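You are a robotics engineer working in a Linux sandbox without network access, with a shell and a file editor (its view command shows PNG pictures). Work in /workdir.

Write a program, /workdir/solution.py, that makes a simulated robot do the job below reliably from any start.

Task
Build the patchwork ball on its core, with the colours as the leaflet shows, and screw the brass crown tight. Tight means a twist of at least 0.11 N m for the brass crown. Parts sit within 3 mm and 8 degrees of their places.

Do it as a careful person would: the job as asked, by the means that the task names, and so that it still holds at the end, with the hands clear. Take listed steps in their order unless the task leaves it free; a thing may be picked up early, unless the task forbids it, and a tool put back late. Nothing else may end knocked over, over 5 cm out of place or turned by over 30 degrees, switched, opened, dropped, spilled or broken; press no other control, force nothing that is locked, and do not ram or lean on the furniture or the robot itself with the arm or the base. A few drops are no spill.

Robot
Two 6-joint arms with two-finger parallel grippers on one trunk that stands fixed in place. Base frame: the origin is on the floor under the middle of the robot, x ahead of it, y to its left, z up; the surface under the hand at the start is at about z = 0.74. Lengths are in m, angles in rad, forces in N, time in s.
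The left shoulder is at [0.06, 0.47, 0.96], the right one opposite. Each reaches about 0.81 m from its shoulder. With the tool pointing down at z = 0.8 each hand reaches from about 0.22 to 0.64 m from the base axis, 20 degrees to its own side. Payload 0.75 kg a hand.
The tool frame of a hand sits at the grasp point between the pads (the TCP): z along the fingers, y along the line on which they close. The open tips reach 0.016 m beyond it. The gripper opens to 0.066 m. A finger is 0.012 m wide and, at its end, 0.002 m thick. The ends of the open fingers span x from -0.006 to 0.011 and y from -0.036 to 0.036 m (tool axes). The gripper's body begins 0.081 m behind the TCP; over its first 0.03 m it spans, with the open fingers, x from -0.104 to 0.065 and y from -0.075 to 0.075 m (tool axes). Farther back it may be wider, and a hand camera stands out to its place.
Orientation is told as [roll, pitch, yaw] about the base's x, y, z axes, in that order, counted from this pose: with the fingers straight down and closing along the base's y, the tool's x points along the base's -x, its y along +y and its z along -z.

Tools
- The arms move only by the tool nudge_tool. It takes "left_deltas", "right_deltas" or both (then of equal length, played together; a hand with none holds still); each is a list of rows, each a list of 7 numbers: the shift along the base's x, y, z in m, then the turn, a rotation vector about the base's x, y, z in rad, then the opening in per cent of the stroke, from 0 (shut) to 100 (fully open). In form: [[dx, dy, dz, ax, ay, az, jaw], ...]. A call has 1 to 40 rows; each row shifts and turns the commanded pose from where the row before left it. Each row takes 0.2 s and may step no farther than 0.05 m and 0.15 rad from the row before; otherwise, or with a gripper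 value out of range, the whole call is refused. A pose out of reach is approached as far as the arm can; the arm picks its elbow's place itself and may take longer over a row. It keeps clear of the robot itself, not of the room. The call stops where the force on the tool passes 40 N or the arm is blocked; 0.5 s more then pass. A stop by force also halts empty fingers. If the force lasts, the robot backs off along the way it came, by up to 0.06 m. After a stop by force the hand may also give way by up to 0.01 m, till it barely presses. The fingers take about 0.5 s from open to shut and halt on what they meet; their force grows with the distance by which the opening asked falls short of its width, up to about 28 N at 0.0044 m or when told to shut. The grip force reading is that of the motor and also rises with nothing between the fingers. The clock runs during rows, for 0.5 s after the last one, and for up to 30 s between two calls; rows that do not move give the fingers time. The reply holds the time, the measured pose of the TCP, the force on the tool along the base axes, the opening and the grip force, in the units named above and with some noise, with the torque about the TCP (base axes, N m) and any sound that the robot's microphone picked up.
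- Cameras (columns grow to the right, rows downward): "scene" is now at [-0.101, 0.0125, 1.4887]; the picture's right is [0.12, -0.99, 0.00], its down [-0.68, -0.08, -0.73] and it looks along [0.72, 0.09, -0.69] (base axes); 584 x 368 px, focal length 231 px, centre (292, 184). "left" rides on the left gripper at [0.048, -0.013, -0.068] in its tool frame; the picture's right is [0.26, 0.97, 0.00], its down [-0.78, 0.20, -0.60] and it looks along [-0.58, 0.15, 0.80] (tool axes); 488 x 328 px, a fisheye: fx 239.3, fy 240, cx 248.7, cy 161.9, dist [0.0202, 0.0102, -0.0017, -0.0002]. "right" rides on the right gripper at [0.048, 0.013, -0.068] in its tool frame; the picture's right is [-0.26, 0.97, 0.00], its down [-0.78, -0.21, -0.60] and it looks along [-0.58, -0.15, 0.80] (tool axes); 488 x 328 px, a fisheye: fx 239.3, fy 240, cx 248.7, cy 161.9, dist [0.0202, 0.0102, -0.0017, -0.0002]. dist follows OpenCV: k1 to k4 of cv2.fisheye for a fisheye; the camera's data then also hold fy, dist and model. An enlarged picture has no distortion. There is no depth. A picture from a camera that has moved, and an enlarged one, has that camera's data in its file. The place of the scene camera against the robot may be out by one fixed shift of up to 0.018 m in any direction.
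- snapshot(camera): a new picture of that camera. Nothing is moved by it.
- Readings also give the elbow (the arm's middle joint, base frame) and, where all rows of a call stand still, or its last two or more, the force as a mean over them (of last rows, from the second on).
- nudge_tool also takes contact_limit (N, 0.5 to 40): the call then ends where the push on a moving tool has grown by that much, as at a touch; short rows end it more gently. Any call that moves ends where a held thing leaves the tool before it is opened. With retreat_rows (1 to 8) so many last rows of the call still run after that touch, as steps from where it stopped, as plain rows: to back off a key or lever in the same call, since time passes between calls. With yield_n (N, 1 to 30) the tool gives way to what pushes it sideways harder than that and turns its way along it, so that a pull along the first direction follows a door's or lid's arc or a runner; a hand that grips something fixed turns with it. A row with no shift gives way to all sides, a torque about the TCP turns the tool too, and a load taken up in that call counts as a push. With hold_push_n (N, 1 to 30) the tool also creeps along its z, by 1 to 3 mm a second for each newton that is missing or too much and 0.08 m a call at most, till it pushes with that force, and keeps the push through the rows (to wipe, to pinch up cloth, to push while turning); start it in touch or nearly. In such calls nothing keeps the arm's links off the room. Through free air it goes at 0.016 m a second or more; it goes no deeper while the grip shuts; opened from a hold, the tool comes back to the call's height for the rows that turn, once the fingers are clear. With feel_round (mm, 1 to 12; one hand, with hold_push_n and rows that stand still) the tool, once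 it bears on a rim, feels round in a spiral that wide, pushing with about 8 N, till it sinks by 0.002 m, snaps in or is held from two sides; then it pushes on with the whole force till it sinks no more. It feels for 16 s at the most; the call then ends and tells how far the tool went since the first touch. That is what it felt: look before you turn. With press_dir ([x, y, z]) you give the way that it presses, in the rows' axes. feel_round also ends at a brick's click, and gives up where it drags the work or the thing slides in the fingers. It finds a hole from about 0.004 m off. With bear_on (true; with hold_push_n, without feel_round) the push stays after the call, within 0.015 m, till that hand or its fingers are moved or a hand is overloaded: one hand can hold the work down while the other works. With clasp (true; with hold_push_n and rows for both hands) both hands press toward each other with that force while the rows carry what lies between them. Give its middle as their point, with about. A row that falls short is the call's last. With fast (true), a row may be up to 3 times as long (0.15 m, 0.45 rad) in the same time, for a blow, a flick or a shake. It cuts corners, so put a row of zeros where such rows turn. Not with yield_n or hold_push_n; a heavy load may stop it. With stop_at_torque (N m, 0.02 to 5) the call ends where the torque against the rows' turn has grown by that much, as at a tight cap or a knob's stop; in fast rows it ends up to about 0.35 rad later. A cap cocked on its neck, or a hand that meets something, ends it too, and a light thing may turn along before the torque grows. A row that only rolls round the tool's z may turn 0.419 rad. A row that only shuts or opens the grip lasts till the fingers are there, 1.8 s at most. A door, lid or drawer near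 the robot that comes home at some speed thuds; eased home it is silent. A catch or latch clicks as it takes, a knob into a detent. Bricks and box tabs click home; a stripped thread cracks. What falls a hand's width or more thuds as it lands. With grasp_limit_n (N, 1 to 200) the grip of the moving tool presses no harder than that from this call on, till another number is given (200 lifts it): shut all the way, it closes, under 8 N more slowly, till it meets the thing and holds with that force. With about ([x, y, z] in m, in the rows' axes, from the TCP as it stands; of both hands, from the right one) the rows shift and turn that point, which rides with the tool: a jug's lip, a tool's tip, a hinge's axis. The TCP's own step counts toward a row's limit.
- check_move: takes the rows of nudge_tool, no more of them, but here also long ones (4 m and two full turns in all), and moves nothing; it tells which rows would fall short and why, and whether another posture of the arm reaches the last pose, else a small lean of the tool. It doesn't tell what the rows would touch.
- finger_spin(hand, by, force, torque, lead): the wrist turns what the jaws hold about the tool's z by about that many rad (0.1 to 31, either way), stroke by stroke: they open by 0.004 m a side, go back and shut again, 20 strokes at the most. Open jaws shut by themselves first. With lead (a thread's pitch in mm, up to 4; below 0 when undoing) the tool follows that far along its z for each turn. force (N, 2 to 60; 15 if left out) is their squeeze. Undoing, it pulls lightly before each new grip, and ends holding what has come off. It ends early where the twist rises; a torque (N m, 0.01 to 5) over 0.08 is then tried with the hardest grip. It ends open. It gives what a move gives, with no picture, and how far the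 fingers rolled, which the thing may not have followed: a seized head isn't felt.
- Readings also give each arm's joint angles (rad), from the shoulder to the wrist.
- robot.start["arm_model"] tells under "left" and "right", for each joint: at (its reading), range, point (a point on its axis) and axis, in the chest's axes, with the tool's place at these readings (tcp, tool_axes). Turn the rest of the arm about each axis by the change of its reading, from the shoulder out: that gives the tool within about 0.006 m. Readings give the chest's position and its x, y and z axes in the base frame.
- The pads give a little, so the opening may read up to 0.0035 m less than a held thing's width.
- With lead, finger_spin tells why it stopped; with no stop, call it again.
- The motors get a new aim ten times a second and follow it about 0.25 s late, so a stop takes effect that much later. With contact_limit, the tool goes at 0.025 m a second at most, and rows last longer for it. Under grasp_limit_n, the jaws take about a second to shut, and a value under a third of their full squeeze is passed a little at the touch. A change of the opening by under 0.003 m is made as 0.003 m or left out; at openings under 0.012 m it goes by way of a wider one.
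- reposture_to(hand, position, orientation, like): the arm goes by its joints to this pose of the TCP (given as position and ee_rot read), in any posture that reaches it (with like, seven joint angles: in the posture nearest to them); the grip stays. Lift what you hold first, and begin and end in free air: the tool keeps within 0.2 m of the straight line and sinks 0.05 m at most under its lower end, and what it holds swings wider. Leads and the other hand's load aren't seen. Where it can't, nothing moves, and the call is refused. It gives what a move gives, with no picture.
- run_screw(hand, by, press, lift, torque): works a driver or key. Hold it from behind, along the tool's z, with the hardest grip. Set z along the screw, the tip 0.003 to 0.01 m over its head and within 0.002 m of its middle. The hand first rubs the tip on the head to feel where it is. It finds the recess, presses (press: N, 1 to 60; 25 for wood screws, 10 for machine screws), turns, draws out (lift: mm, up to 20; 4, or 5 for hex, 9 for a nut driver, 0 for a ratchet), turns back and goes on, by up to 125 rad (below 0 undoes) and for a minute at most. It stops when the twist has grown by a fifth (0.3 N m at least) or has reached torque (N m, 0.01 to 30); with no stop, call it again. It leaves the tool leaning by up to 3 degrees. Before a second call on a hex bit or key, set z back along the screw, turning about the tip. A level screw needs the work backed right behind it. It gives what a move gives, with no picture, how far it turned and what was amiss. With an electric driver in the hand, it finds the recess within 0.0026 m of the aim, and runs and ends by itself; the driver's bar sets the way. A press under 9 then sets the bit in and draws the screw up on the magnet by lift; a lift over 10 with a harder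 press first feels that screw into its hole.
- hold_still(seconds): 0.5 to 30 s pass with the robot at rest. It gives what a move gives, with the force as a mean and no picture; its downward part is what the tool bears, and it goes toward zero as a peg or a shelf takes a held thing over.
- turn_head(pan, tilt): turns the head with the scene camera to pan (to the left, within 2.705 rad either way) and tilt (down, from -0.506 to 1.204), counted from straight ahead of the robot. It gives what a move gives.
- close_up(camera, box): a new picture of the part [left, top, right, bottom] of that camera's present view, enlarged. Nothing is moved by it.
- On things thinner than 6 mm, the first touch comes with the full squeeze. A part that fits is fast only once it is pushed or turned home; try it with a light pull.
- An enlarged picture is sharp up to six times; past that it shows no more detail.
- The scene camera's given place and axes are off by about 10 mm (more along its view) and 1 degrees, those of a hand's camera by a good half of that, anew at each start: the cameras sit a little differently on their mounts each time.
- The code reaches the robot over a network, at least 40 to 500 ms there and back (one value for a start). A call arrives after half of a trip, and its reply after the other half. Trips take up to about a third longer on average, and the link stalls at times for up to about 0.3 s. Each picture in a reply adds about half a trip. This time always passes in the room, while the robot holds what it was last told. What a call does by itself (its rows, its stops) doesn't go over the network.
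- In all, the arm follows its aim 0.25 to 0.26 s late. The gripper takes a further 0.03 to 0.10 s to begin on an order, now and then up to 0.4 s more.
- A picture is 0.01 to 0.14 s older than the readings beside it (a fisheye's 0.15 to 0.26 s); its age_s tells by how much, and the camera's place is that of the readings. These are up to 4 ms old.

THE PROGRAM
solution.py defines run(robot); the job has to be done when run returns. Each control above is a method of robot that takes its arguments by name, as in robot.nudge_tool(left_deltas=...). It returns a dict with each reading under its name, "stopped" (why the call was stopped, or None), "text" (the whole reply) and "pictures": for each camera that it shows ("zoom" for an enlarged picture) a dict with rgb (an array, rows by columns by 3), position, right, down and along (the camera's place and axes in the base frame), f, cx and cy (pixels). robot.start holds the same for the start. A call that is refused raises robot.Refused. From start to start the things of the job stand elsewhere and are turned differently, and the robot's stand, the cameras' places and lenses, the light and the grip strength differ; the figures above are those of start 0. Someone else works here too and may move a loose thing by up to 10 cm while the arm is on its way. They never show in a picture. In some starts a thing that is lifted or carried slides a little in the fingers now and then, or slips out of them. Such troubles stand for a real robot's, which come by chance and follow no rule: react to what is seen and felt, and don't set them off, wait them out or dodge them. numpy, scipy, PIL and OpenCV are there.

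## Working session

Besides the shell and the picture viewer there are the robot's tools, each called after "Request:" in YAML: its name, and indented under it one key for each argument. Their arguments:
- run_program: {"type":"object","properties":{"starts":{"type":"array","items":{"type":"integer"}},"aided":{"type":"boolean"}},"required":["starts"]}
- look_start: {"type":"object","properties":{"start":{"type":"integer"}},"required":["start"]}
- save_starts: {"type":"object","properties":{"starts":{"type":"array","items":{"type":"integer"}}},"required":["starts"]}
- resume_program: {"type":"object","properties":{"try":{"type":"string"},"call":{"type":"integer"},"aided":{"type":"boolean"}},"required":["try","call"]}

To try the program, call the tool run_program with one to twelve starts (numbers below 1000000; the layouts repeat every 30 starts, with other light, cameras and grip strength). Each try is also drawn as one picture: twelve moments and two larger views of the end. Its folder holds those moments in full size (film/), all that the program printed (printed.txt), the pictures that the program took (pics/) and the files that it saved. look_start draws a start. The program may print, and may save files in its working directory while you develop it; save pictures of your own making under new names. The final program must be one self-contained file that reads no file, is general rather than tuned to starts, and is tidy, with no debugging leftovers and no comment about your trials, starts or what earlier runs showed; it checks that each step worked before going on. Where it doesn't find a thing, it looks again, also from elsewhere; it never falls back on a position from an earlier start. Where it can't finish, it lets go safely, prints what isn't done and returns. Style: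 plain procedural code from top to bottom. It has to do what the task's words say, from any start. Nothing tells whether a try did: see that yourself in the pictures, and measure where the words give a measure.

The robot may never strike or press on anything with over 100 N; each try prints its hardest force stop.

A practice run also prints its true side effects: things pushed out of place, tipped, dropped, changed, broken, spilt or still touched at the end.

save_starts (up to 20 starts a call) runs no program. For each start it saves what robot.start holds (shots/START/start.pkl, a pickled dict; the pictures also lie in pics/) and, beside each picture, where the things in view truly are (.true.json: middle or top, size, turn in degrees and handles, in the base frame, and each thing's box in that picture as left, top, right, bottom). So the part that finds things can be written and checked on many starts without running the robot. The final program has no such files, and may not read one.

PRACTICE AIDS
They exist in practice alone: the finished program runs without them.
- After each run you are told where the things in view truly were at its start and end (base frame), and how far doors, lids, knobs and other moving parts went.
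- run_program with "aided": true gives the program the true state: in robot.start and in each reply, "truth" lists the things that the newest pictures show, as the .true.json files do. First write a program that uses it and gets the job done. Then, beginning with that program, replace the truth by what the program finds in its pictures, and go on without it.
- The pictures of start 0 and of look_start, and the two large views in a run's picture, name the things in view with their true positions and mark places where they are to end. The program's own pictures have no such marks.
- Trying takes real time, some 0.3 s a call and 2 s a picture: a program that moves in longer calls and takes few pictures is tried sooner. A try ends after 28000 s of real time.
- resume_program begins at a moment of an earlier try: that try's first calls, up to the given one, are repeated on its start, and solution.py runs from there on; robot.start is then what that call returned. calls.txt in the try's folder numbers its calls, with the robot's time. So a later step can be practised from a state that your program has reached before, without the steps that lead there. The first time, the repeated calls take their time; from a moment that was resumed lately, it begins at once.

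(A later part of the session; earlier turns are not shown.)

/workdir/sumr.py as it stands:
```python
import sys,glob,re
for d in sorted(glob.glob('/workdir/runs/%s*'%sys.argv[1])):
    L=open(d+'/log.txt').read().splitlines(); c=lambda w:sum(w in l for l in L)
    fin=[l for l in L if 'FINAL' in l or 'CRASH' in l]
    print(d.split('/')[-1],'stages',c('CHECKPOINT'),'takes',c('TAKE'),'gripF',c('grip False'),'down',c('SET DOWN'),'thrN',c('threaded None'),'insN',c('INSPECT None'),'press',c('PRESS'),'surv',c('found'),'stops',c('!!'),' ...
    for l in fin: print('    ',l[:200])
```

Request:
run_program:
  starts: [94,96,98,100,102,105,115,119,97,109,113,117]
  aided: true

```text
start 94: the program ran to its end; ended at 1373 s after 717 calls; force stops 0; side effects: none; picture: runs/060_start94/film.png
truly, at the start (base frame, m): ball core stand middle [0.609, -0.081, 0.81], turned 85.0 degrees; red ball segment middle [0.46, 0.154, 0.773], turned -180.0 degrees; blue ball segment middle [0.55, 0.074, 0.773], turned -180.0 degrees; cream ball segment middle [0.46, 0.234, 0.773], turned -180.0 degrees; red ball segment middle [0.55, 0.234, 0.773], turned -180.0 degrees; blue ball segment middle [0.55, 0.154, 0.773], turned -180.0 degrees; cream ball segment middle [0.46, 0.074, 0.773], turned -180.0 degrees; blue ball segment middle [0.352, -0.151, 0.761], turned -14.0 degrees; cream ball segment middle [0.467, -0.163, 0.761], turned -46.0 degrees; red ball segment middle [0.51, -0.329, 0.761], turned -158.0 degrees; blue ball segment middle [0.617, -0.497, 0.761], turned -17.0 degrees; cream ball segment middle [0.391, -0.437, 0.761], turned 4.0 degrees; red ball segment middle [0.394, -0.337, 0.761], turned -83.0 degrees; gold braid ring middle [0.636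, -0.255, 0.768], turned -67.0 degrees; brass crown middle [0.433, -0.062, 0.756], turned 85.0 degrees; segment peg board middle [0.519, 0.154, 0.757], turned -90.0 degrees
truly, at the end (base frame, m): ball core stand middle [0.292, -0.003, 0.81], turned 82.0 degrees; red ball segment middle [0.261, -0.015, 0.797], turned -158.0 degrees; blue ball segment middle [0.296, 0.03, 0.797], turned 83.0 degrees; cream ball segment middle [0.318, -0.023, 0.797], turned -37.0 degrees; red ball segment middle [0.322, 0.01, 0.797], turned 23.0 degrees; blue ball segment middle [0.288, -0.036, 0.797], turned -98.0 degrees; cream ball segment middle [0.266, 0.018, 0.797], turned 142.0 degrees; blue ball segment middle [0.261, -0.015, 0.849], turned -160.0 degrees; cream ball segment middle [0.287, -0.036, 0.849], turned -98.0 degrees; red ball segment middle [0.317, -0.023, 0.849], turned -39.0 degrees; blue ball segment middle [0.322, 0.009, 0.849], turned 21.0 degrees; cream ball segment middle [0.297, 0.029, 0.849], turned 82.0 degrees; red ball segment middle [0.266, 0.017, 0.849], turned 141.0 degrees; gold braid ring middle [0.292, -0.004, 0.823], turned 120.0 degrees; brass crown middle [0.292, -0.003, 0.886], turned 80.0 degrees
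The ball is built and its crown is tight.

start 96: the program ran to its end; ended at 2950 s after 1330 calls; force stops 0; side effects: none; picture: runs/060_start96/film.png
truly, at the start (base frame, m): ball core stand middle [0.652, 0.102, 0.81], turned 84.0 degrees; red ball segment middle [0.411, 0.303, 0.773], turned -156.0 degrees; blue ball segment middle [0.526, 0.266, 0.773], turned -156.0 degrees; cream ball segment middle [0.379, 0.376, 0.773], turned -156.0 degrees; red ball segment middle [0.461, 0.412, 0.773], turned -156.0 degrees; blue ball segment middle [0.494, 0.339, 0.773], turned -156.0 degrees; cream ball segment middle [0.444, 0.23, 0.773], turned -156.0 degrees; blue ball segment middle [0.346, 0.004, 0.761], turned 88.0 degrees; cream ball segment middle [0.567, -0.359, 0.761], turned 128.0 degrees; red ball segment middle [0.365, -0.087, 0.761], turned 166.0 degrees; blue ball segment middle [0.571, -0.037, 0.761], turned -73.0 degrees; cream ball segment middle [0.456, -0.023, 0.761], turned 72.0 degrees; red ball segment middle [0.521, -0.148, 0.761], turned -33.0 degrees; gold braid ring middle [0.638, -0.154, 0.768], turned -82.0 degrees; brass crown middle [0.667, 0.35, 0.756], turned 4.0 degrees; segment peg board middle [0.465, 0.327, 0.757], turned -66.0 degrees
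truly, at the end (base frame, m): ball core stand middle [0.283, 0.0, 0.81], turned 89.0 degrees; red ball segment middle [0.311, 0.016, 0.797], turned 29.0 degrees; blue ball segment middle [0.523, 0.268, 0.773], turned -156.0 degrees; cream ball segment middle [0.376, 0.378, 0.773], turned -156.0 degrees; red ball segment middle [0.256, -0.019, 0.797], turned -132.0 degrees; blue ball segment middle [0.491, 0.341, 0.773], turned -156.0 degrees; cream ball segment middle [0.441, 0.232, 0.773], turned -157.0 degrees; blue ball segment middle [0.365, -0.205, 0.761], turned -179.0 degrees; cream ball segment middle [0.567, -0.359, 0.761], turned 128.0 degrees; red ball segment middle [0.417, -0.363, 0.753], turned 13.0 degrees; blue ball segment middle [0.571, -0.037, 0.761], turned -73.0 degrees; cream ball segment middle [0.456, -0.023, 0.761], turned 72.0 degrees; red ball segment middle [0.254, -0.017, 0.84], turned -144.0 degrees; gold braid ring middle [0.638, -0.154, 0.768], turned -82.0 degrees; brass crown middle [0.667, 0.35, 0.756], turned 4.0 degrees; segment peg board middle [0.462, 0.328, 0.757], turned -66.0 degrees
Stopped: the red part couldn't be brought to its place. Not yet fitted: ring, crown, red, blue, cream, blue, cream, red, blue, cream, red, blue, cream.

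start 98: the program ran to its end; ended at 2564 s after 1133 calls; force stops 0; side effects: none; picture: runs/060_start98/film.png
truly, at the start (base frame, m): ball core stand middle [0.532, 0.125, 0.81], turned 63.0 degrees; red ball segment middle [0.377, 0.338, 0.773], turned -146.0 degrees; blue ball segment middle [0.496, 0.322, 0.773], turned -146.0 degrees; cream ball segment middle [0.332, 0.404, 0.773], turned -146.0 degrees; red ball segment middle [0.407, 0.454, 0.773], turned -146.0 degrees; blue ball segment middle [0.451, 0.388, 0.773], turned -146.0 degrees; cream ball segment middle [0.421, 0.271, 0.773], turned -146.0 degrees; blue ball segment middle [0.373, -0.29, 0.761], turned -27.0 degrees; cream ball segment middle [0.45, -0.047, 0.761], turned 90.0 degrees; red ball segment middle [0.328, -0.044, 0.761], turned 113.0 degrees; blue ball segment middle [0.66, 0.047, 0.761], turned -2.0 degrees; cream ball segment middle [0.711, -0.131, 0.761], turned 55.0 degrees; red ball segment middle [0.368, 0.08, 0.761], turned -106.0 degrees; gold braid ring middle [0.591, -0.076, 0.768], turned -86.0 degrees; brass crown middle [0.686, 0.136, 0.756], turned -114.0 degrees; ring rest middle [0.591, -0.076, 0.752], turned -86.0 degrees
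truly, at the end (base frame, m): ball core stand middle [0.293, 0.01, 0.81], turned 44.0 degrees; red ball segment middle [0.325, 0.002, 0.797], turned -15.0 degrees; blue ball segment middle [0.27, -0.012, 0.797], turned -137.0 degrees; cream ball segment middle [0.301, -0.021, 0.797], turned -76.0 degrees; red ball segment middle [0.262, 0.02, 0.797], turned 164.0 degrees; blue ball segment middle [0.317, 0.034, 0.797], turned 46.0 degrees; cream ball segment middle [0.285, 0.042, 0.797], turned 104.0 degrees; blue ball segment middle [0.325, 0.002, 0.849], turned -16.0 degrees; cream ball segment middle [0.317, 0.033, 0.849], turned 45.0 degrees; red ball segment middle [0.301, -0.021, 0.849], turned -76.0 degrees; blue ball segment middle [0.262, 0.02, 0.849], turned 164.0 degrees; cream ball segment middle [0.269, -0.012, 0.849], turned -138.0 degrees; red ball segment middle [0.285, 0.043, 0.849], turned 104.0 degrees; gold braid ring middle [0.294, 0.011, 0.823], turned -70.0 degrees; brass crown middle [0.293, 0.01, 0.886], turned -166.0 degrees; segment peg board middle [0.42, 0.376, 0.757], turned -56.0 degrees
The ball is built and its crown is tight.

start 100: the program ran to its end; ended at 1537 s after 722 calls; force stops 0; side effects: none; picture: runs/060_start100/film.png
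truly, at the start (base frame, m): ball core stand middle [0.408, 0.047, 0.81], turned 4.0 degrees; red ball segment middle [0.457, 0.287, 0.773], turned -179.0 degrees; blue ball segment middle [0.549, 0.209, 0.773], turned -179.0 degrees; cream ball segment middle [0.456, 0.367, 0.773], turned -179.0 degrees; red ball segment middle [0.546, 0.369, 0.773], turned -179.0 degrees; blue ball segment middle [0.547, 0.289, 0.773], turned -179.0 degrees; cream ball segment middle [0.459, 0.207, 0.773], turned -179.0 degrees; blue ball segment middle [0.708, -0.146, 0.761], turned 18.0 degrees; cream ball segment middle [0.524, -0.361, 0.761], turned -33.0 degrees; red ball segment middle [0.341, -0.255, 0.761], turned 86.0 degrees; blue ball segment middle [0.286, -0.073, 0.761], turned 93.0 degrees; cream ball segment middle [0.664, -0.263, 0.761], turned -174.0 degrees; red ball segment middle [0.352, -0.147, 0.761], turned -71.0 degrees; gold braid ring middle [0.595, -0.151, 0.768], turned -95.0 degrees; brass crown middle [0.599, -0.004, 0.756], turned 56.0 degrees; ring rest middle [0.595, -0.151, 0.752], turned -95.0 degrees
truly, at the end (base frame, m): ball core stand middle [0.283, -0.009, 0.81], turned -13.0 degrees; red ball segment middle [0.316, -0.017, 0.797], turned -13.0 degrees; blue ball segment middle [0.261, -0.034, 0.797], turned -134.0 degrees; cream ball segment middle [0.273, 0.022, 0.797], turned 108.0 degrees; red ball segment middle [0.251, -0.002, 0.797], turned 166.0 degrees; blue ball segment middle [0.306, 0.015, 0.797], turned 46.0 degrees; cream ball segment middle [0.294, -0.041, 0.797], turned -72.0 degrees; blue ball segment middle [0.252, -0.001, 0.849], turned 165.0 degrees; cream ball segment middle [0.307, 0.014, 0.849], turned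 44.0 degrees; red ball segment middle [0.292, -0.041, 0.849], turned -75.0 degrees; blue ball segment middle [0.315, -0.018, 0.849], turned -15.0 degrees; cream ball segment middle [0.26, -0.033, 0.849], turned -136.0 degrees; red ball segment middle [0.274, 0.022, 0.849], turned 106.0 degrees; gold braid ring middle [0.283, -0.01, 0.823], turned 102.0 degrees; brass crown middle [0.283, -0.009, 0.886], turned -176.0 degrees
The ball is built and its crown is tight.

start 102: the program ran to its end; ended at 1702 s after 791 calls; force stops 0; side effects: none; picture: runs/060_start102/film.png
truly, at the start (base frame, m): ball core stand middle [0.603, -0.051, 0.81], turned 14.0 degrees; red ball segment middle [0.417, 0.211, 0.773], turned 160.0 degrees; blue ball segment middle [0.475, 0.105, 0.773], turned 160.0 degrees; cream ball segment middle [0.444, 0.286, 0.773], turned 160.0 degrees; red ball segment middle [0.529, 0.256, 0.773], turned 160.0 degrees; blue ball segment middle [0.502, 0.18, 0.773], turned 160.0 degrees; cream ball segment middle [0.39, 0.136, 0.773], turned 160.0 degrees; blue ball segment middle [0.477, -0.266, 0.761], turned -58.0 degrees; cream ball segment middle [0.417, -0.407, 0.761], turned -74.0 degrees; red ball segment middle [0.448, -0.159, 0.761], turned 80.0 degrees; blue ball segment middle [0.404, -0.021, 0.761], turned -122.0 degrees; cream ball segment middle [0.763, -0.38, 0.761], turned 31.0 degrees; red ball segment middle [0.353, -0.26, 0.761], turned -160.0 degrees; gold braid ring middle [0.646, -0.325, 0.768], turned -91.0 degrees; brass crown middle [0.618, -0.221, 0.756], turned 89.0 degrees; segment peg board middle [0.473, 0.191, 0.757], turned -110.0 degrees
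truly, at the end (base frame, m): ball core stand middle [0.288, 0.0, 0.81], turned 10.0 degrees; red ball segment middle [0.321, 0.005, 0.797], turned 7.0 degrees; blue ball segment middle [0.453, 0.12, 0.765], turned 167.0 degrees; cream ball segment middle [0.268, 0.026, 0.797], turned 125.0 degrees; red ball segment middle [0.256, -0.005, 0.797], turned -175.0 degrees; blue ball segment middle [0.301, 0.031, 0.797], turned 67.0 degrees; cream ball segment middle [0.309, -0.026, 0.797], turned -56.0 degrees; blue ball segment middle [0.276, -0.03, 0.797], turned -116.0 degrees; cream ball segment middle [0.417, -0.407, 0.761], turned -74.0 degrees; red ball segment middle [0.531, -0.441, 0.761], turned 180.0 degrees; blue ball segment middle [0.321, 0.006, 0.849], turned 8.0 degrees; cream ball segment middle [0.763, -0.38, 0.761], turned 31.0 degrees; red ball segment middle [0.353, -0.26, 0.761], turned -160.0 degrees; gold braid ring middle [0.289, -0.001, 0.823], turned 175.0 degrees; brass crown middle [0.618, -0.221, 0.756], turned 89.0 degrees
Stopped: the blue part can't be found. Not yet fitted: crown, red, blue, cream, red, cream.

start 105: the program ran to its end; ended at 1968 s after 1005 calls; force stops 0; side effects: none; picture: runs/060_start105/film.png
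truly, at the start (base frame, m): ball core stand middle [0.633, 0.142, 0.81], turned 171.0 degrees; red ball segment middle [0.453, 0.366, 0.773], turned 179.0 degrees; blue ball segment middle [0.542, 0.285, 0.773], turned 179.0 degrees; cream ball segment middle [0.454, 0.446, 0.773], turned 179.0 degrees; red ball segment middle [0.544, 0.445, 0.773], turned 179.0 degrees; blue ball segment middle [0.543, 0.365, 0.773], turned 179.0 degrees; cream ball segment middle [0.452, 0.286, 0.773], turned 179.0 degrees; blue ball segment middle [0.346, 0.029, 0.761], turned -119.0 degrees; cream ball segment middle [0.575, -0.273, 0.761], turned -97.0 degrees; red ball segment middle [0.421, 0.112, 0.761], turned 139.0 degrees; blue ball segment middle [0.518, 0.148, 0.761], turned -81.0 degrees; cream ball segment middle [0.47, -0.052, 0.761], turned 0.0 degrees; red ball segment middle [0.302, -0.171, 0.761], turned -123.0 degrees; gold braid ring middle [0.645, -0.128, 0.768], turned -81.0 degrees; brass crown middle [0.622, 0.536, 0.756], turned 180.0 degrees; segment peg board middle [0.512, 0.365, 0.757], turned -91.0 degrees
truly, at the end (base frame, m): ball core stand middle [0.288, 0.009, 0.81], turned 118.0 degrees; red ball segment middle [0.255, 0.011, 0.797], turned 176.0 degrees; blue ball segment middle [0.27, -0.019, 0.797], turned -123.0 degrees; cream ball segment middle [0.274, 0.039, 0.797], turned 114.0 degrees; red ball segment middle [0.321, 0.008, 0.797], turned -4.0 degrees; blue ball segment middle [0.306, 0.037, 0.797], turned 55.0 degrees; cream ball segment middle [0.303, -0.02, 0.797], turned -63.0 degrees; blue ball segment middle [0.321, 0.008, 0.849], turned -3.0 degrees; cream ball segment middle [0.27, -0.018, 0.849], turned -123.0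 degrees; red ball segment middle [0.303, -0.02, 0.849], turned -62.0 degrees; blue ball segment middle [0.255, 0.011, 0.849], turned 178.0 degrees; cream ball segment middle [0.306, 0.037, 0.849], turned 56.0 degrees; red ball segment middle [0.273, 0.039, 0.849], turned 117.0 degrees; gold braid ring middle [0.288, 0.01, 0.823], turned -52.0 degrees; brass crown middle [0.288, 0.009, 0.886], turned -115.0 degrees; segment peg board middle [0.508, 0.368, 0.757], turned -90.0 degrees
The ball is built and its crown is tight.

start 115: the program ran to its end; ended at 1142 s after 587 calls; force stops 0; side effects: none; picture: runs/060_start115/film.png
truly, at the start (base frame, m): ball core stand middle [0.508, -0.142, 0.81], turned -101.0 degrees; red ball segment middle [0.545, 0.108, 0.773], turned 165.0 degrees; blue ball segment middle [0.611, 0.007, 0.773], turned 165.0 degrees; cream ball segment middle [0.566, 0.185, 0.773], turned 165.0 degrees; red ball segment middle [0.653, 0.162, 0.773], turned 165.0 degrees; blue ball segment middle [0.632, 0.085, 0.773], turned 165.0 degrees; cream ball segment middle [0.524, 0.031, 0.773], turned 165.0 degrees; blue ball segment middle [0.326, -0.562, 0.761], turned -152.0 degrees; cream ball segment middle [0.535, -0.517, 0.761], turned -167.0 degrees; red ball segment middle [0.683, -0.191, 0.761], turned 110.0 degrees; blue ball segment middle [0.47, -0.349, 0.761], turned -67.0 degrees; cream ball segment middle [0.626, -0.516, 0.761], turned 124.0 degrees; red ball segment middle [0.322, -0.371, 0.761], turned 55.0 degrees; gold braid ring middle [0.595, -0.401, 0.768], turned -89.0 degrees; brass crown middle [0.598, -0.282, 0.756], turned -38.0 degrees; cream lantern panel middle [0.53, 0.735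, 0.815], turned 0.0 degrees
truly, at the end (base frame, m): ball core stand middle [0.288, 0.003, 0.81], turned -84.0 degrees; blue ball segment middle [0.291, -0.03, 0.797], turned -84.0 degrees; cream ball segment middle [0.258, 0.016, 0.797], turned 156.0 degrees; blue ball segment middle [0.284, 0.036, 0.797], turned 97.0 degrees; cream ball segment middle [0.318, -0.01, 0.797], turned -24.0 degrees; blue ball segment middle [0.314, 0.022, 0.849], turned 37.0 degrees; cream ball segment middle [0.552, -0.436, 0.785], turned -134.0 degrees; red ball segment middle [0.683, -0.191, 0.761], turned 110.0 degrees; blue ball segment middle [0.261, -0.016, 0.849], turned -143.0 degrees; cream ball segment middle [0.292, -0.03, 0.849], turned -83.0 degrees; red ball segment middle [0.322, -0.371, 0.761], turned 55.0 degrees; gold braid ring middle [0.288, 0.003, 0.823], turned -143.0 degrees; brass crown middle [0.598, -0.282, 0.756], turned -38.0 degrees; cream lantern panel middle [0.53, 0.735, 0.815], turned 0.0 degrees; red lantern panel middle [0.53, 0.789, 0.815], turned 0.0 degrees
Stopped: the cream part can't be found. Not yet fitted: crown, red, red, cream.

start 119: the program ran to its end; ended at 1504 s after 817 calls; force stops 0; side effects: none; picture: runs/060_start119/film.png
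truly, at the start (base frame, m): ball core stand middle [0.432, 0.064, 0.81], turned -138.0 degrees; red ball segment middle [0.384, 0.304, 0.773], turned -166.0 degrees; blue ball segment middle [0.491, 0.25, 0.773], turned -166.0 degrees; cream ball segment middle [0.364, 0.382, 0.773], turned -166.0 degrees; red ball segment middle [0.451, 0.404, 0.773], turned -166.0 degrees; blue ball segment middle [0.471, 0.327, 0.773], turned -166.0 degrees; cream ball segment middle [0.404, 0.227, 0.773], turned -166.0 degrees; blue ball segment middle [0.64, -0.045, 0.761], turned 1.0 degrees; cream ball segment middle [0.547, -0.136, 0.761], turned -5.0 degrees; red ball segment middle [0.422, -0.069, 0.761], turned 13.0 degrees; blue ball segment middle [0.594, -0.262, 0.761], turned -45.0 degrees; cream ball segment middle [0.535, -0.431, 0.761], turned 104.0 degrees; red ball segment middle [0.47, -0.211, 0.761], turned -95.0 degrees; gold braid ring middle [0.665, -0.15, 0.768], turned -90.0 degrees; brass crown middle [0.594, 0.04, 0.756], turned -95.0 degrees; segment peg board middle [0.441, 0.319, 0.757], turned -76.0 degrees
truly, at the end (base frame, m): ball core stand middle [0.279, -0.003, 0.81], turned -164.0 degrees; red ball segment middle [0.247, -0.013, 0.797], turned -163.0 degrees; blue ball segment middle [0.287, 0.029, 0.797], turned 76.0 degrees; cream ball segment middle [0.303, -0.026, 0.797], turned -45.0 degrees; red ball segment middle [0.311, 0.005, 0.797], turned 15.0 degrees; blue ball segment middle [0.272, -0.036, 0.797], turned -103.0 degrees; cream ball segment middle [0.255, 0.02, 0.797], turned 137.0 degrees; blue ball segment middle [0.247, -0.013, 0.849], turned -164.0 degrees; cream ball segment middle [0.271, -0.035, 0.849], turned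 -103.0 degrees; red ball segment middle [0.256, 0.02, 0.849], turned 135.0 degrees; blue ball segment middle [0.311, 0.006, 0.849], turned 16.0 degrees; cream ball segment middle [0.287, 0.028, 0.849], turned 76.0 degrees; red ball segment middle [0.303, -0.026, 0.849], turned -44.0 degrees; gold braid ring middle [0.28, -0.004, 0.823], turned -43.0 degrees; brass crown middle [0.279, -0.003, 0.886], turned -133.0 degrees; segment peg board middle [0.439, 0.32, 0.757], turned -76.0 degrees
The ball is built and its crown is tight.

start 97: the program ran to its end; ended at 1582 s after 770 calls; force stops 0; side effects: none; picture: runs/060_start97/film.png
truly, at the start (base frame, m): ball core stand middle [0.527, -0.014, 0.81], turned -54.0 degrees; red ball segment middle [0.392, 0.244, 0.773], turned 164.0 degrees; blue ball segment middle [0.456, 0.142, 0.773], turned 164.0 degrees; cream ball segment middle [0.414, 0.321, 0.773], turned 164.0 degrees; red ball segment middle [0.501, 0.296, 0.773], turned 164.0 degrees; blue ball segment middle [0.479, 0.219, 0.773], turned 164.0 degrees; cream ball segment middle [0.37, 0.168, 0.773], turned 164.0 degrees; blue ball segment middle [0.479, -0.291, 0.761], turned -76.0 degrees; cream ball segment middle [0.44, -0.404, 0.761], turned 48.0 degrees; red ball segment middle [0.329, -0.047, 0.761], turned 18.0 degrees; blue ball segment middle [0.571, -0.272, 0.761], turned 77.0 degrees; cream ball segment middle [0.596, -0.157, 0.761], turned 21.0 degrees; red ball segment middle [0.624, -0.426, 0.761], turned 104.0 degrees; gold braid ring middle [0.722, -0.265, 0.768], turned -101.0 degrees; brass crown middle [0.667, 0.221, 0.756], turned 42.0 degrees; segment peg board middle [0.449, 0.228, 0.757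], turned -106.0 degrees
truly, at the end (base frame, m): ball core stand middle [0.289, 0.008, 0.81], turned -90.0 degrees; red ball segment middle [0.26, 0.025, 0.797], turned 151.0 degrees; blue ball segment middle [0.317, -0.008, 0.849], turned -30.0 degrees; cream ball segment middle [0.288, 0.041, 0.797], turned 91.0 degrees; red ball segment middle [0.317, -0.009, 0.797], turned -31.0 degrees; blue ball segment middle [0.317, 0.026, 0.797], turned 33.0 degrees; cream ball segment middle [0.288, -0.025, 0.797], turned -90.0 degrees; blue ball segment middle [0.26, 0.025, 0.849], turned 150.0 degrees; cream ball segment middle [0.317, 0.024, 0.849], turned 30.0 degrees; red ball segment middle [0.289, 0.041, 0.849], turned 90.0 degrees; cream ball segment middle [0.26, -0.008, 0.849], turned -151.0 degrees; red ball segment middle [0.288, -0.024, 0.849], turned -90.0 degrees; gold braid ring middle [0.288, 0.009, 0.823], turned -74.0 degrees; brass crown middle [0.289, 0.008, 0.886], turned -39.0 degrees
The ball is built and its crown is tight.

start 109: the program ran to its end; ended at 1401 s after 702 calls; force stops 0; side effects: none; picture: runs/060_start109/film.png
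truly, at the start (base frame, m): ball core stand middle [0.579, 0.047, 0.81], turned -174.0 degrees; red ball segment middle [0.35, 0.292, 0.773], turned -172.0 degrees; blue ball segment middle [0.45, 0.225, 0.773], turned -172.0 degrees; cream ball segment middle [0.34, 0.371, 0.773], turned -172.0 degrees; red ball segment middle [0.429, 0.383, 0.773], turned -172.0 degrees; blue ball segment middle [0.44, 0.304, 0.773], turned -172.0 degrees; cream ball segment middle [0.361, 0.213, 0.773], turned -172.0 degrees; blue ball segment middle [0.481, -0.115, 0.761], turned -20.0 degrees; cream ball segment middle [0.31, -0.185, 0.761], turned 135.0 degrees; red ball segment middle [0.432, 0.01, 0.761], turned 99.0 degrees; blue ball segment middle [0.691, 0.102, 0.761], turned 163.0 degrees; cream ball segment middle [0.49, -0.197, 0.761], turned 94.0 degrees; red ball segment middle [0.517, -0.316, 0.761], turned -82.0 degrees; gold braid ring middle [0.648, -0.103, 0.768], turned -83.0 degrees; brass crown middle [0.665, 0.468, 0.756], turned 49.0 degrees; segment peg board middle [0.409, 0.3, 0.757], turned -82.0 degrees
truly, at the end (base frame, m): ball core stand middle [0.285, 0.009, 0.81], turned 177.0 degrees; red ball segment middle [0.318, 0.007, 0.797], turned -3.0 degrees; blue ball segment middle [0.267, -0.019, 0.797], turned -122.0 degrees; cream ball segment middle [0.3, -0.021, 0.797], turned -63.0 degrees; red ball segment middle [0.251, 0.011, 0.797], turned 177.0 degrees; blue ball segment middle [0.302, 0.037, 0.797], turned 58.0 degrees; cream ball segment middle [0.269, 0.038, 0.797], turned 117.0 degrees; blue ball segment middle [0.318, 0.007, 0.849], turned -4.0 degrees; cream ball segment middle [0.266, -0.019, 0.849], turned -123.0 degrees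; red ball segment middle [0.299, -0.021, 0.849], turned -63.0 degrees; blue ball segment middle [0.252, 0.011, 0.849], turned 176.0 degrees; cream ball segment middle [0.303, 0.036, 0.849], turned 55.0 degrees; red ball segment middle [0.27, 0.038, 0.849], turned 116.0 degrees; gold braid ring middle [0.285, 0.008, 0.823], turned 29.0 degrees; brass crown middle [0.285, 0.009, 0.886], turned 31.0 degrees; segment peg board middle [0.407, 0.304, 0.757], turned -82.0 degrees
The ball is built and its crown is tight.

start 113: the program ran to its end; ended at 2616 s after 1486 calls; force stops 0; side effects: none; picture: runs/060_start113/film.png
truly, at the start (base frame, m): ball core stand middle [0.513, 0.076, 0.81], turned -26.0 degrees; red ball segment middle [0.494, 0.32, 0.773], turned 175.0 degrees; blue ball segment middle [0.577, 0.232, 0.773], turned 175.0 degrees; cream ball segment middle [0.502, 0.4, 0.773], turned 175.0 degrees; red ball segment middle [0.591, 0.392, 0.773], turned 175.0 degrees; blue ball segment middle [0.584, 0.312, 0.773], turned 175.0 degrees; cream ball segment middle [0.487, 0.241, 0.773], turned 175.0 degrees; blue ball segment middle [0.47, -0.404, 0.761], turned -28.0 degrees; cream ball segment middle [0.692, -0.107, 0.761], turned 101.0 degrees; red ball segment middle [0.463, -0.19, 0.761], turned -32.0 degrees; blue ball segment middle [0.364, 0.043, 0.761], turned -154.0 degrees; cream ball segment middle [0.68, 0.109, 0.761], turned 9.0 degrees; red ball segment middle [0.597, -0.277, 0.761], turned 178.0 degrees; gold braid ring middle [0.573, -0.086, 0.768], turned -92.0 degrees; brass crown middle [0.709, 0.254, 0.756], turned -163.0 degrees; ring rest middle [0.573, -0.086, 0.752], turned -92.0 degrees
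truly, at the end (base frame, m): ball core stand middle [0.312, 0.028, 0.81], turned -46.0 degrees; red ball segment middle [0.345, 0.036, 0.797], turned 14.0 degrees; blue ball segment middle [0.302, -0.004, 0.797], turned -107.0 degrees; cream ball segment middle [0.289, 0.052, 0.797], turned 134.0 degrees; red ball segment middle [0.335, 0.004, 0.849], turned -47.0 degrees; blue ball segment middle [0.322, 0.06, 0.797], turned 74.0 degrees; cream ball segment middle [0.335, 0.004, 0.797], turned -46.0 degrees; blue ball segment middle [0.28, 0.021, 0.849], turned -170.0 degrees; cream ball segment middle [0.302, -0.003, 0.849], turned -108.0 degrees; red ball segment middle [0.28, 0.02, 0.797], turned -167.0 degrees; blue ball segment middle [0.345, 0.036, 0.849], turned 12.0 degrees; cream ball segment middle [0.322, 0.06, 0.849], turned 74.0 degrees; red ball segment middle [0.29, 0.053, 0.849], turned 132.0 degrees; gold braid ring middle [0.313, 0.028, 0.823], turned 78.0 degrees; brass crown middle [0.312, 0.028, 0.886], turned -172.0 degrees
The ball is built and its crown is tight.

start 117: the program ran to its end; ended at 984 s after 478 calls; force stops 0; side effects: none; picture: runs/060_start117/film.png
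truly, at the start (base frame, m): ball core stand middle [0.648, 0.151, 0.81], turned 172.0 degrees; red ball segment middle [0.395, 0.245, 0.773], turned -179.0 degrees; blue ball segment middle [0.486, 0.166, 0.773], turned -179.0 degrees; cream ball segment middle [0.394, 0.325, 0.773], turned -179.0 degrees; red ball segment middle [0.484, 0.326, 0.773], turned -179.0 degrees; blue ball segment middle [0.485, 0.246, 0.773], turned -179.0 degrees; cream ball segment middle [0.396, 0.165, 0.773], turned -179.0 degrees; blue ball segment middle [0.693, -0.202, 0.761], turned 34.0 degrees; cream ball segment middle [0.653, 0.041, 0.761], turned -79.0 degrees; red ball segment middle [0.556, -0.007, 0.761], turned -123.0 degrees; blue ball segment middle [0.425, -0.085, 0.761], turned -61.0 degrees; cream ball segment middle [0.498, 0.076, 0.761], turned 2.0 degrees; red ball segment middle [0.501, -0.272, 0.761], turned 74.0 degrees; gold braid ring middle [0.568, -0.154, 0.768], turned -70.0 degrees; brass crown middle [0.631, 0.361, 0.756], turned -125.0 degrees; segment peg board middle [0.454, 0.246, 0.757], turned -89.0 degrees
truly, at the end (base frame, m): ball core stand middle [0.293, 0.005, 0.81], turned 174.0 degrees; red ball segment middle [0.312, 0.031, 0.797], turned 53.0 degrees; blue ball segment middle [0.306, -0.026, 0.797], turned -65.0 degrees; cream ball segment middle [0.26, 0.008, 0.797], turned 173.0 degrees; red ball segment middle [0.274, -0.022, 0.797], turned -127.0 degrees; blue ball segment middle [0.279, 0.035, 0.797], turned 113.0 degrees; cream ball segment middle [0.326, 0.001, 0.797], turned -6.0 degrees; blue ball segment middle [0.693, -0.202, 0.761], turned 34.0 degrees; cream ball segment middle [0.462, 0.46, 0.761], turned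 -177.0 degrees; red ball segment middle [0.349, -0.186, 0.761], turned 177.0 degrees; blue ball segment middle [0.425, -0.085, 0.761], turned -61.0 degrees; cream ball segment middle [0.442, 0.584, 0.761], turned -180.0 degrees; red ball segment middle [0.501, -0.272, 0.761], turned 74.0 degrees; gold braid ring middle [0.44, -0.037, 0.77], turned -111.0 degrees; brass crown middle [0.631, 0.361, 0.756], turned -125.0 degrees; yellow fabric tile middle [0.42, -0.816, 0.752], turned -3.0 degrees
Stopped: the ring part can't be found. Not yet fitted: ring, crown, red, blue, cream, red, blue, cream.
```

```bash
cd /workdir && ls && wc -l src/*.py && ls runs | tail -14
```

```text
__pycache__
build.py
c1.py
c29.txt
cal10.pkl
cal29.pkl
coreviews.pkl
coreviews2.pkl
d1.py
d2.py
dbg.py
dbg1.py
ed.py
exp
far.py
far2.py
far3.py
far4.py
fr.py
g1.py
g2.py
g3.py
g4.py
g5.py
g6.py
g7.py
g8.py
geo_opt.py
geo_seg.py
ih1.py
k1.py
k2.py
lay.py
leanstat.py
lib.py
m0.txt
m1.txt
mock.py
mock2.py
mont.py
pics
rp1.py
runs
s1.py
s2.py
s3.py
s4.py
s5.py
s6.py
segviews.pkl
shots
show.py
solution.py
src
src_v1
src_v2
st.py
st10.pkl
start0
sumr.py
t1.py
t10.py
t11.py
t2.py
t3.py
t4.py
t5.py
t6.py
t7.py
t8.py
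t9.py
truth.py
vis.py
xlib.py
   75 src/a_geometry.py
   96 src/b_models.py
  210 src/c_vision.py
  116 src/d_arm.py
   69 src/e_eyes.py
   78 src/f_kinds.py
  191 src/g_finding.py
  305 src/h_planning.py
  215 src/i_looking.py
  302 src/j_handling.py
  282 src/k_job.py
 1939 total
059_start84
059_start87
060_start100
060_start102
060_start105
060_start109
060_start113
060_start115
060_start117
060_start119
060_start94
060_start96
060_start97
060_start98
```

```bash
cd /workdir && python3 sumr.py 060 2>&1 | cut -c1-220 | head -80
```

```text
060_start100 stages 14 takes 27 gripF 5 down 4 thrN 2 insN 8 press 0 surv 8 stops 2 moved 2 The ball is built and its crown is tight.
      722 1537  FINAL r+0 b-1 c+1 r-1 b-1 c+1 b-2 c-3 r-1 b-2 c-3 r-2 ([0.0, 0.0, 130.0], -176.0, 0, 'core', [0.283, -0.009], -13.0) cpu 94
060_start102 stages 9 takes 22 gripF 3 down 3 thrN 2 insN 8 press 10 surv 32 stops 4 moved 2 Stopped: the blue part can't be found. Not yet fitted: crown, red, blue, cream, red, cream.
      791 1699  CRASH le "solution.py", line 1802, in fit_part olution.py", line 1716, in bring_to_seat le "solution.py", line 1204, in find_any Stopped: the blue part can't be found. Not yet fitted: crown
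      791 1699  FINAL b(off)z25 c(off)z21 c(off)z21 r(off)z21 r(off)z21 r-3 b-3 c-5 r-5 b-6 c-6 b-2 ([330.0, -221.0, -0.0], 89.0, 0, 'core', [0.288, 0.0], 10.0) cpu 151
060_start105 stages 14 takes 30 gripF 2 down 6 thrN 2 insN 10 press 9 surv 20 stops 1 moved 5 The ball is built and its crown is tight.
     1005 1968  FINAL c-4 r-2 b-1 c-1 r-2 b-3 r-1 b+0 c-1 r+0 b-1 c-2 ([0.0, 0.0, 130.0], -115.0, 0, 'core', [0.288, 0.009], 118.0) cpu 166
060_start109 stages 14 takes 23 gripF 0 down 4 thrN 2 insN 0 press 0 surv 7 stops 3 moved 3 The ball is built and its crown is tight.
      702 1401  FINAL r+0 b+1 c+0 r+0 b+1 c+0 b-1 c+0 r+0 b-1 c-2 r-1 ([0.0, 0.0, 130.0], 31.0, 0, 'core', [0.285, 0.009], 177.0) cpu 83
060_start113 stages 14 takes 61 gripF 31 down 9 thrN 2 insN 8 press 0 surv 58 stops 5 moved 4 The ball is built and its crown is tight.
     1486 2615  FINAL c+0 r+0 b+0 c+0 r-1 b-1 r-1 b-2 c+0 r-2 b-4 c-2 ([0.0, 0.0, 130.0], -172.0, 0, 'core', [0.312, 0.028], -46.0) cpu 263
060_start115 stages 11 takes 22 gripF 4 down 3 thrN 1 insN 4 press 0 surv 20 stops 3 moved 6 Stopped: the cream part can't be found. Not yet fitted: crown, red, red, cream.
      587 1140  CRASH le "solution.py", line 1802, in fit_part olution.py", line 1716, in bring_to_seat le "solution.py", line 1204, in find_any Stopped: the cream part can't be found. Not yet fitted: crow
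      587 1140  FINAL r(off)z21 r(off)z21 b+0 c(off)z45 c+0 r-1 b+1 c+0 r+0 c+1 b+1 b+1 ([310.0, -285.0, -0.0], -38.0, 0, 'core', [0.288, 0.003], -84.0) cpu 112
060_start117 stages 7 takes 13 gripF 0 down 3 thrN 1 insN 8 press 0 surv 19 stops 0 moved 3 Stopped: the ring part can't be found. Not yet fitted: ring, crown, red, blue, cream, red, blue, cream.
      478  980  CRASH le "solution.py", line 1802, in fit_part olution.py", line 1716, in bring_to_seat le "solution.py", line 1204, in find_any Stopped: the ring part can't be found. Not yet fitted: ring,
      478  980  FINAL r(off)z21 r(off)z21 b(off)z21 b(off)z21 c(off)z21 c(off)z21 c-1 r-1 b+1 c+0 r-1 b-1 ([338.0, 356.0, -0.0], -125.0, 0, 'core', [0.293, 0.005], 174.0) cpu 64
060_start119 stages 14 takes 28 gripF 2 down 6 thrN 3 insN 0 press 0 surv 11 stops 3 moved 5 The ball is built and its crown is tight.
      817 1504  FINAL r+1 b+1 c-1 r-1 b+0 c+1 b+0 c+1 r+0 b+0 c+0 r-1 ([0.0, 0.0, 130.0], -133.0, 0, 'core', [0.279, -0.003], -164.0) cpu 105
060_start94 stages 14 takes 24 gripF 2 down 3 thrN 2 insN 0 press 1 surv 7 stops 2 moved 2 The ball is built and its crown is tight.
      717 1373  FINAL b+1 c+0 r+0 b+0 c+1 r+1 c+0 r-1 b-2 c+0 r-1 b-1 ([0.0, 0.0, 130.0], 80.0, 0, 'core', [0.292, -0.003], 82.0) cpu 83
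060_start96 stages 2 takes 32 gripF 2 down 7 thrN 4 insN 21 press 45 surv 32 stops 3 moved 4 couldn't be brought to its place. Not yet fitted: ring, crown, red, blue, cream, blue, cream, red, blue, cream, red, blue, crea
     1329 2944  CRASH "solution.py", line 1916, in build_layer File "solution.py", line 2082, in g le "solution.py", line 1806, in fit_part Stopped: the red part couldn't be brought to its place. Not yet f
     1330 2950  FINAL b(off)z21 r(off)z13 b(off)z21 c(off)z21 c(off)z21 c(off)z33 r+19 b(off)z33 b(off)z33 c(off)z33 r+0 r+7z100 ([384.0, 350.0, -0.0], 4.0, 0, 'core', [0.283, 0.0], 89.0) cpu 245
060_start97 stages 14 takes 25 gripF 1 down 5 thrN 2 insN 0 press 0 surv 9 stops 3 moved 3 The ball is built and its crown is tight.
      770 1582  FINAL c+0 r-1 b+3 c+1 r+1 b+0 r+0 b+0 c+0 r+0 b+0 c-1 ([0.0, 0.0, 130.0], -39.0, 0, 'core', [0.289, 0.008], -90.0) cpu 103
060_start98 stages 14 takes 35 gripF 2 down 10 thrN 5 insN 19 press 15 surv 11 stops 3 moved 4 The ball is built and its crown is tight.
     1133 2564  FINAL b+2 c+0 r+0 b-1 c+0 r+1 c+1 r+0 b+0 c-2 r+0 b+0 ([0.0, 0.0, 130.0], -166.0, 0, 'core', [0.293, 0.01], 44.0) cpu 161
```

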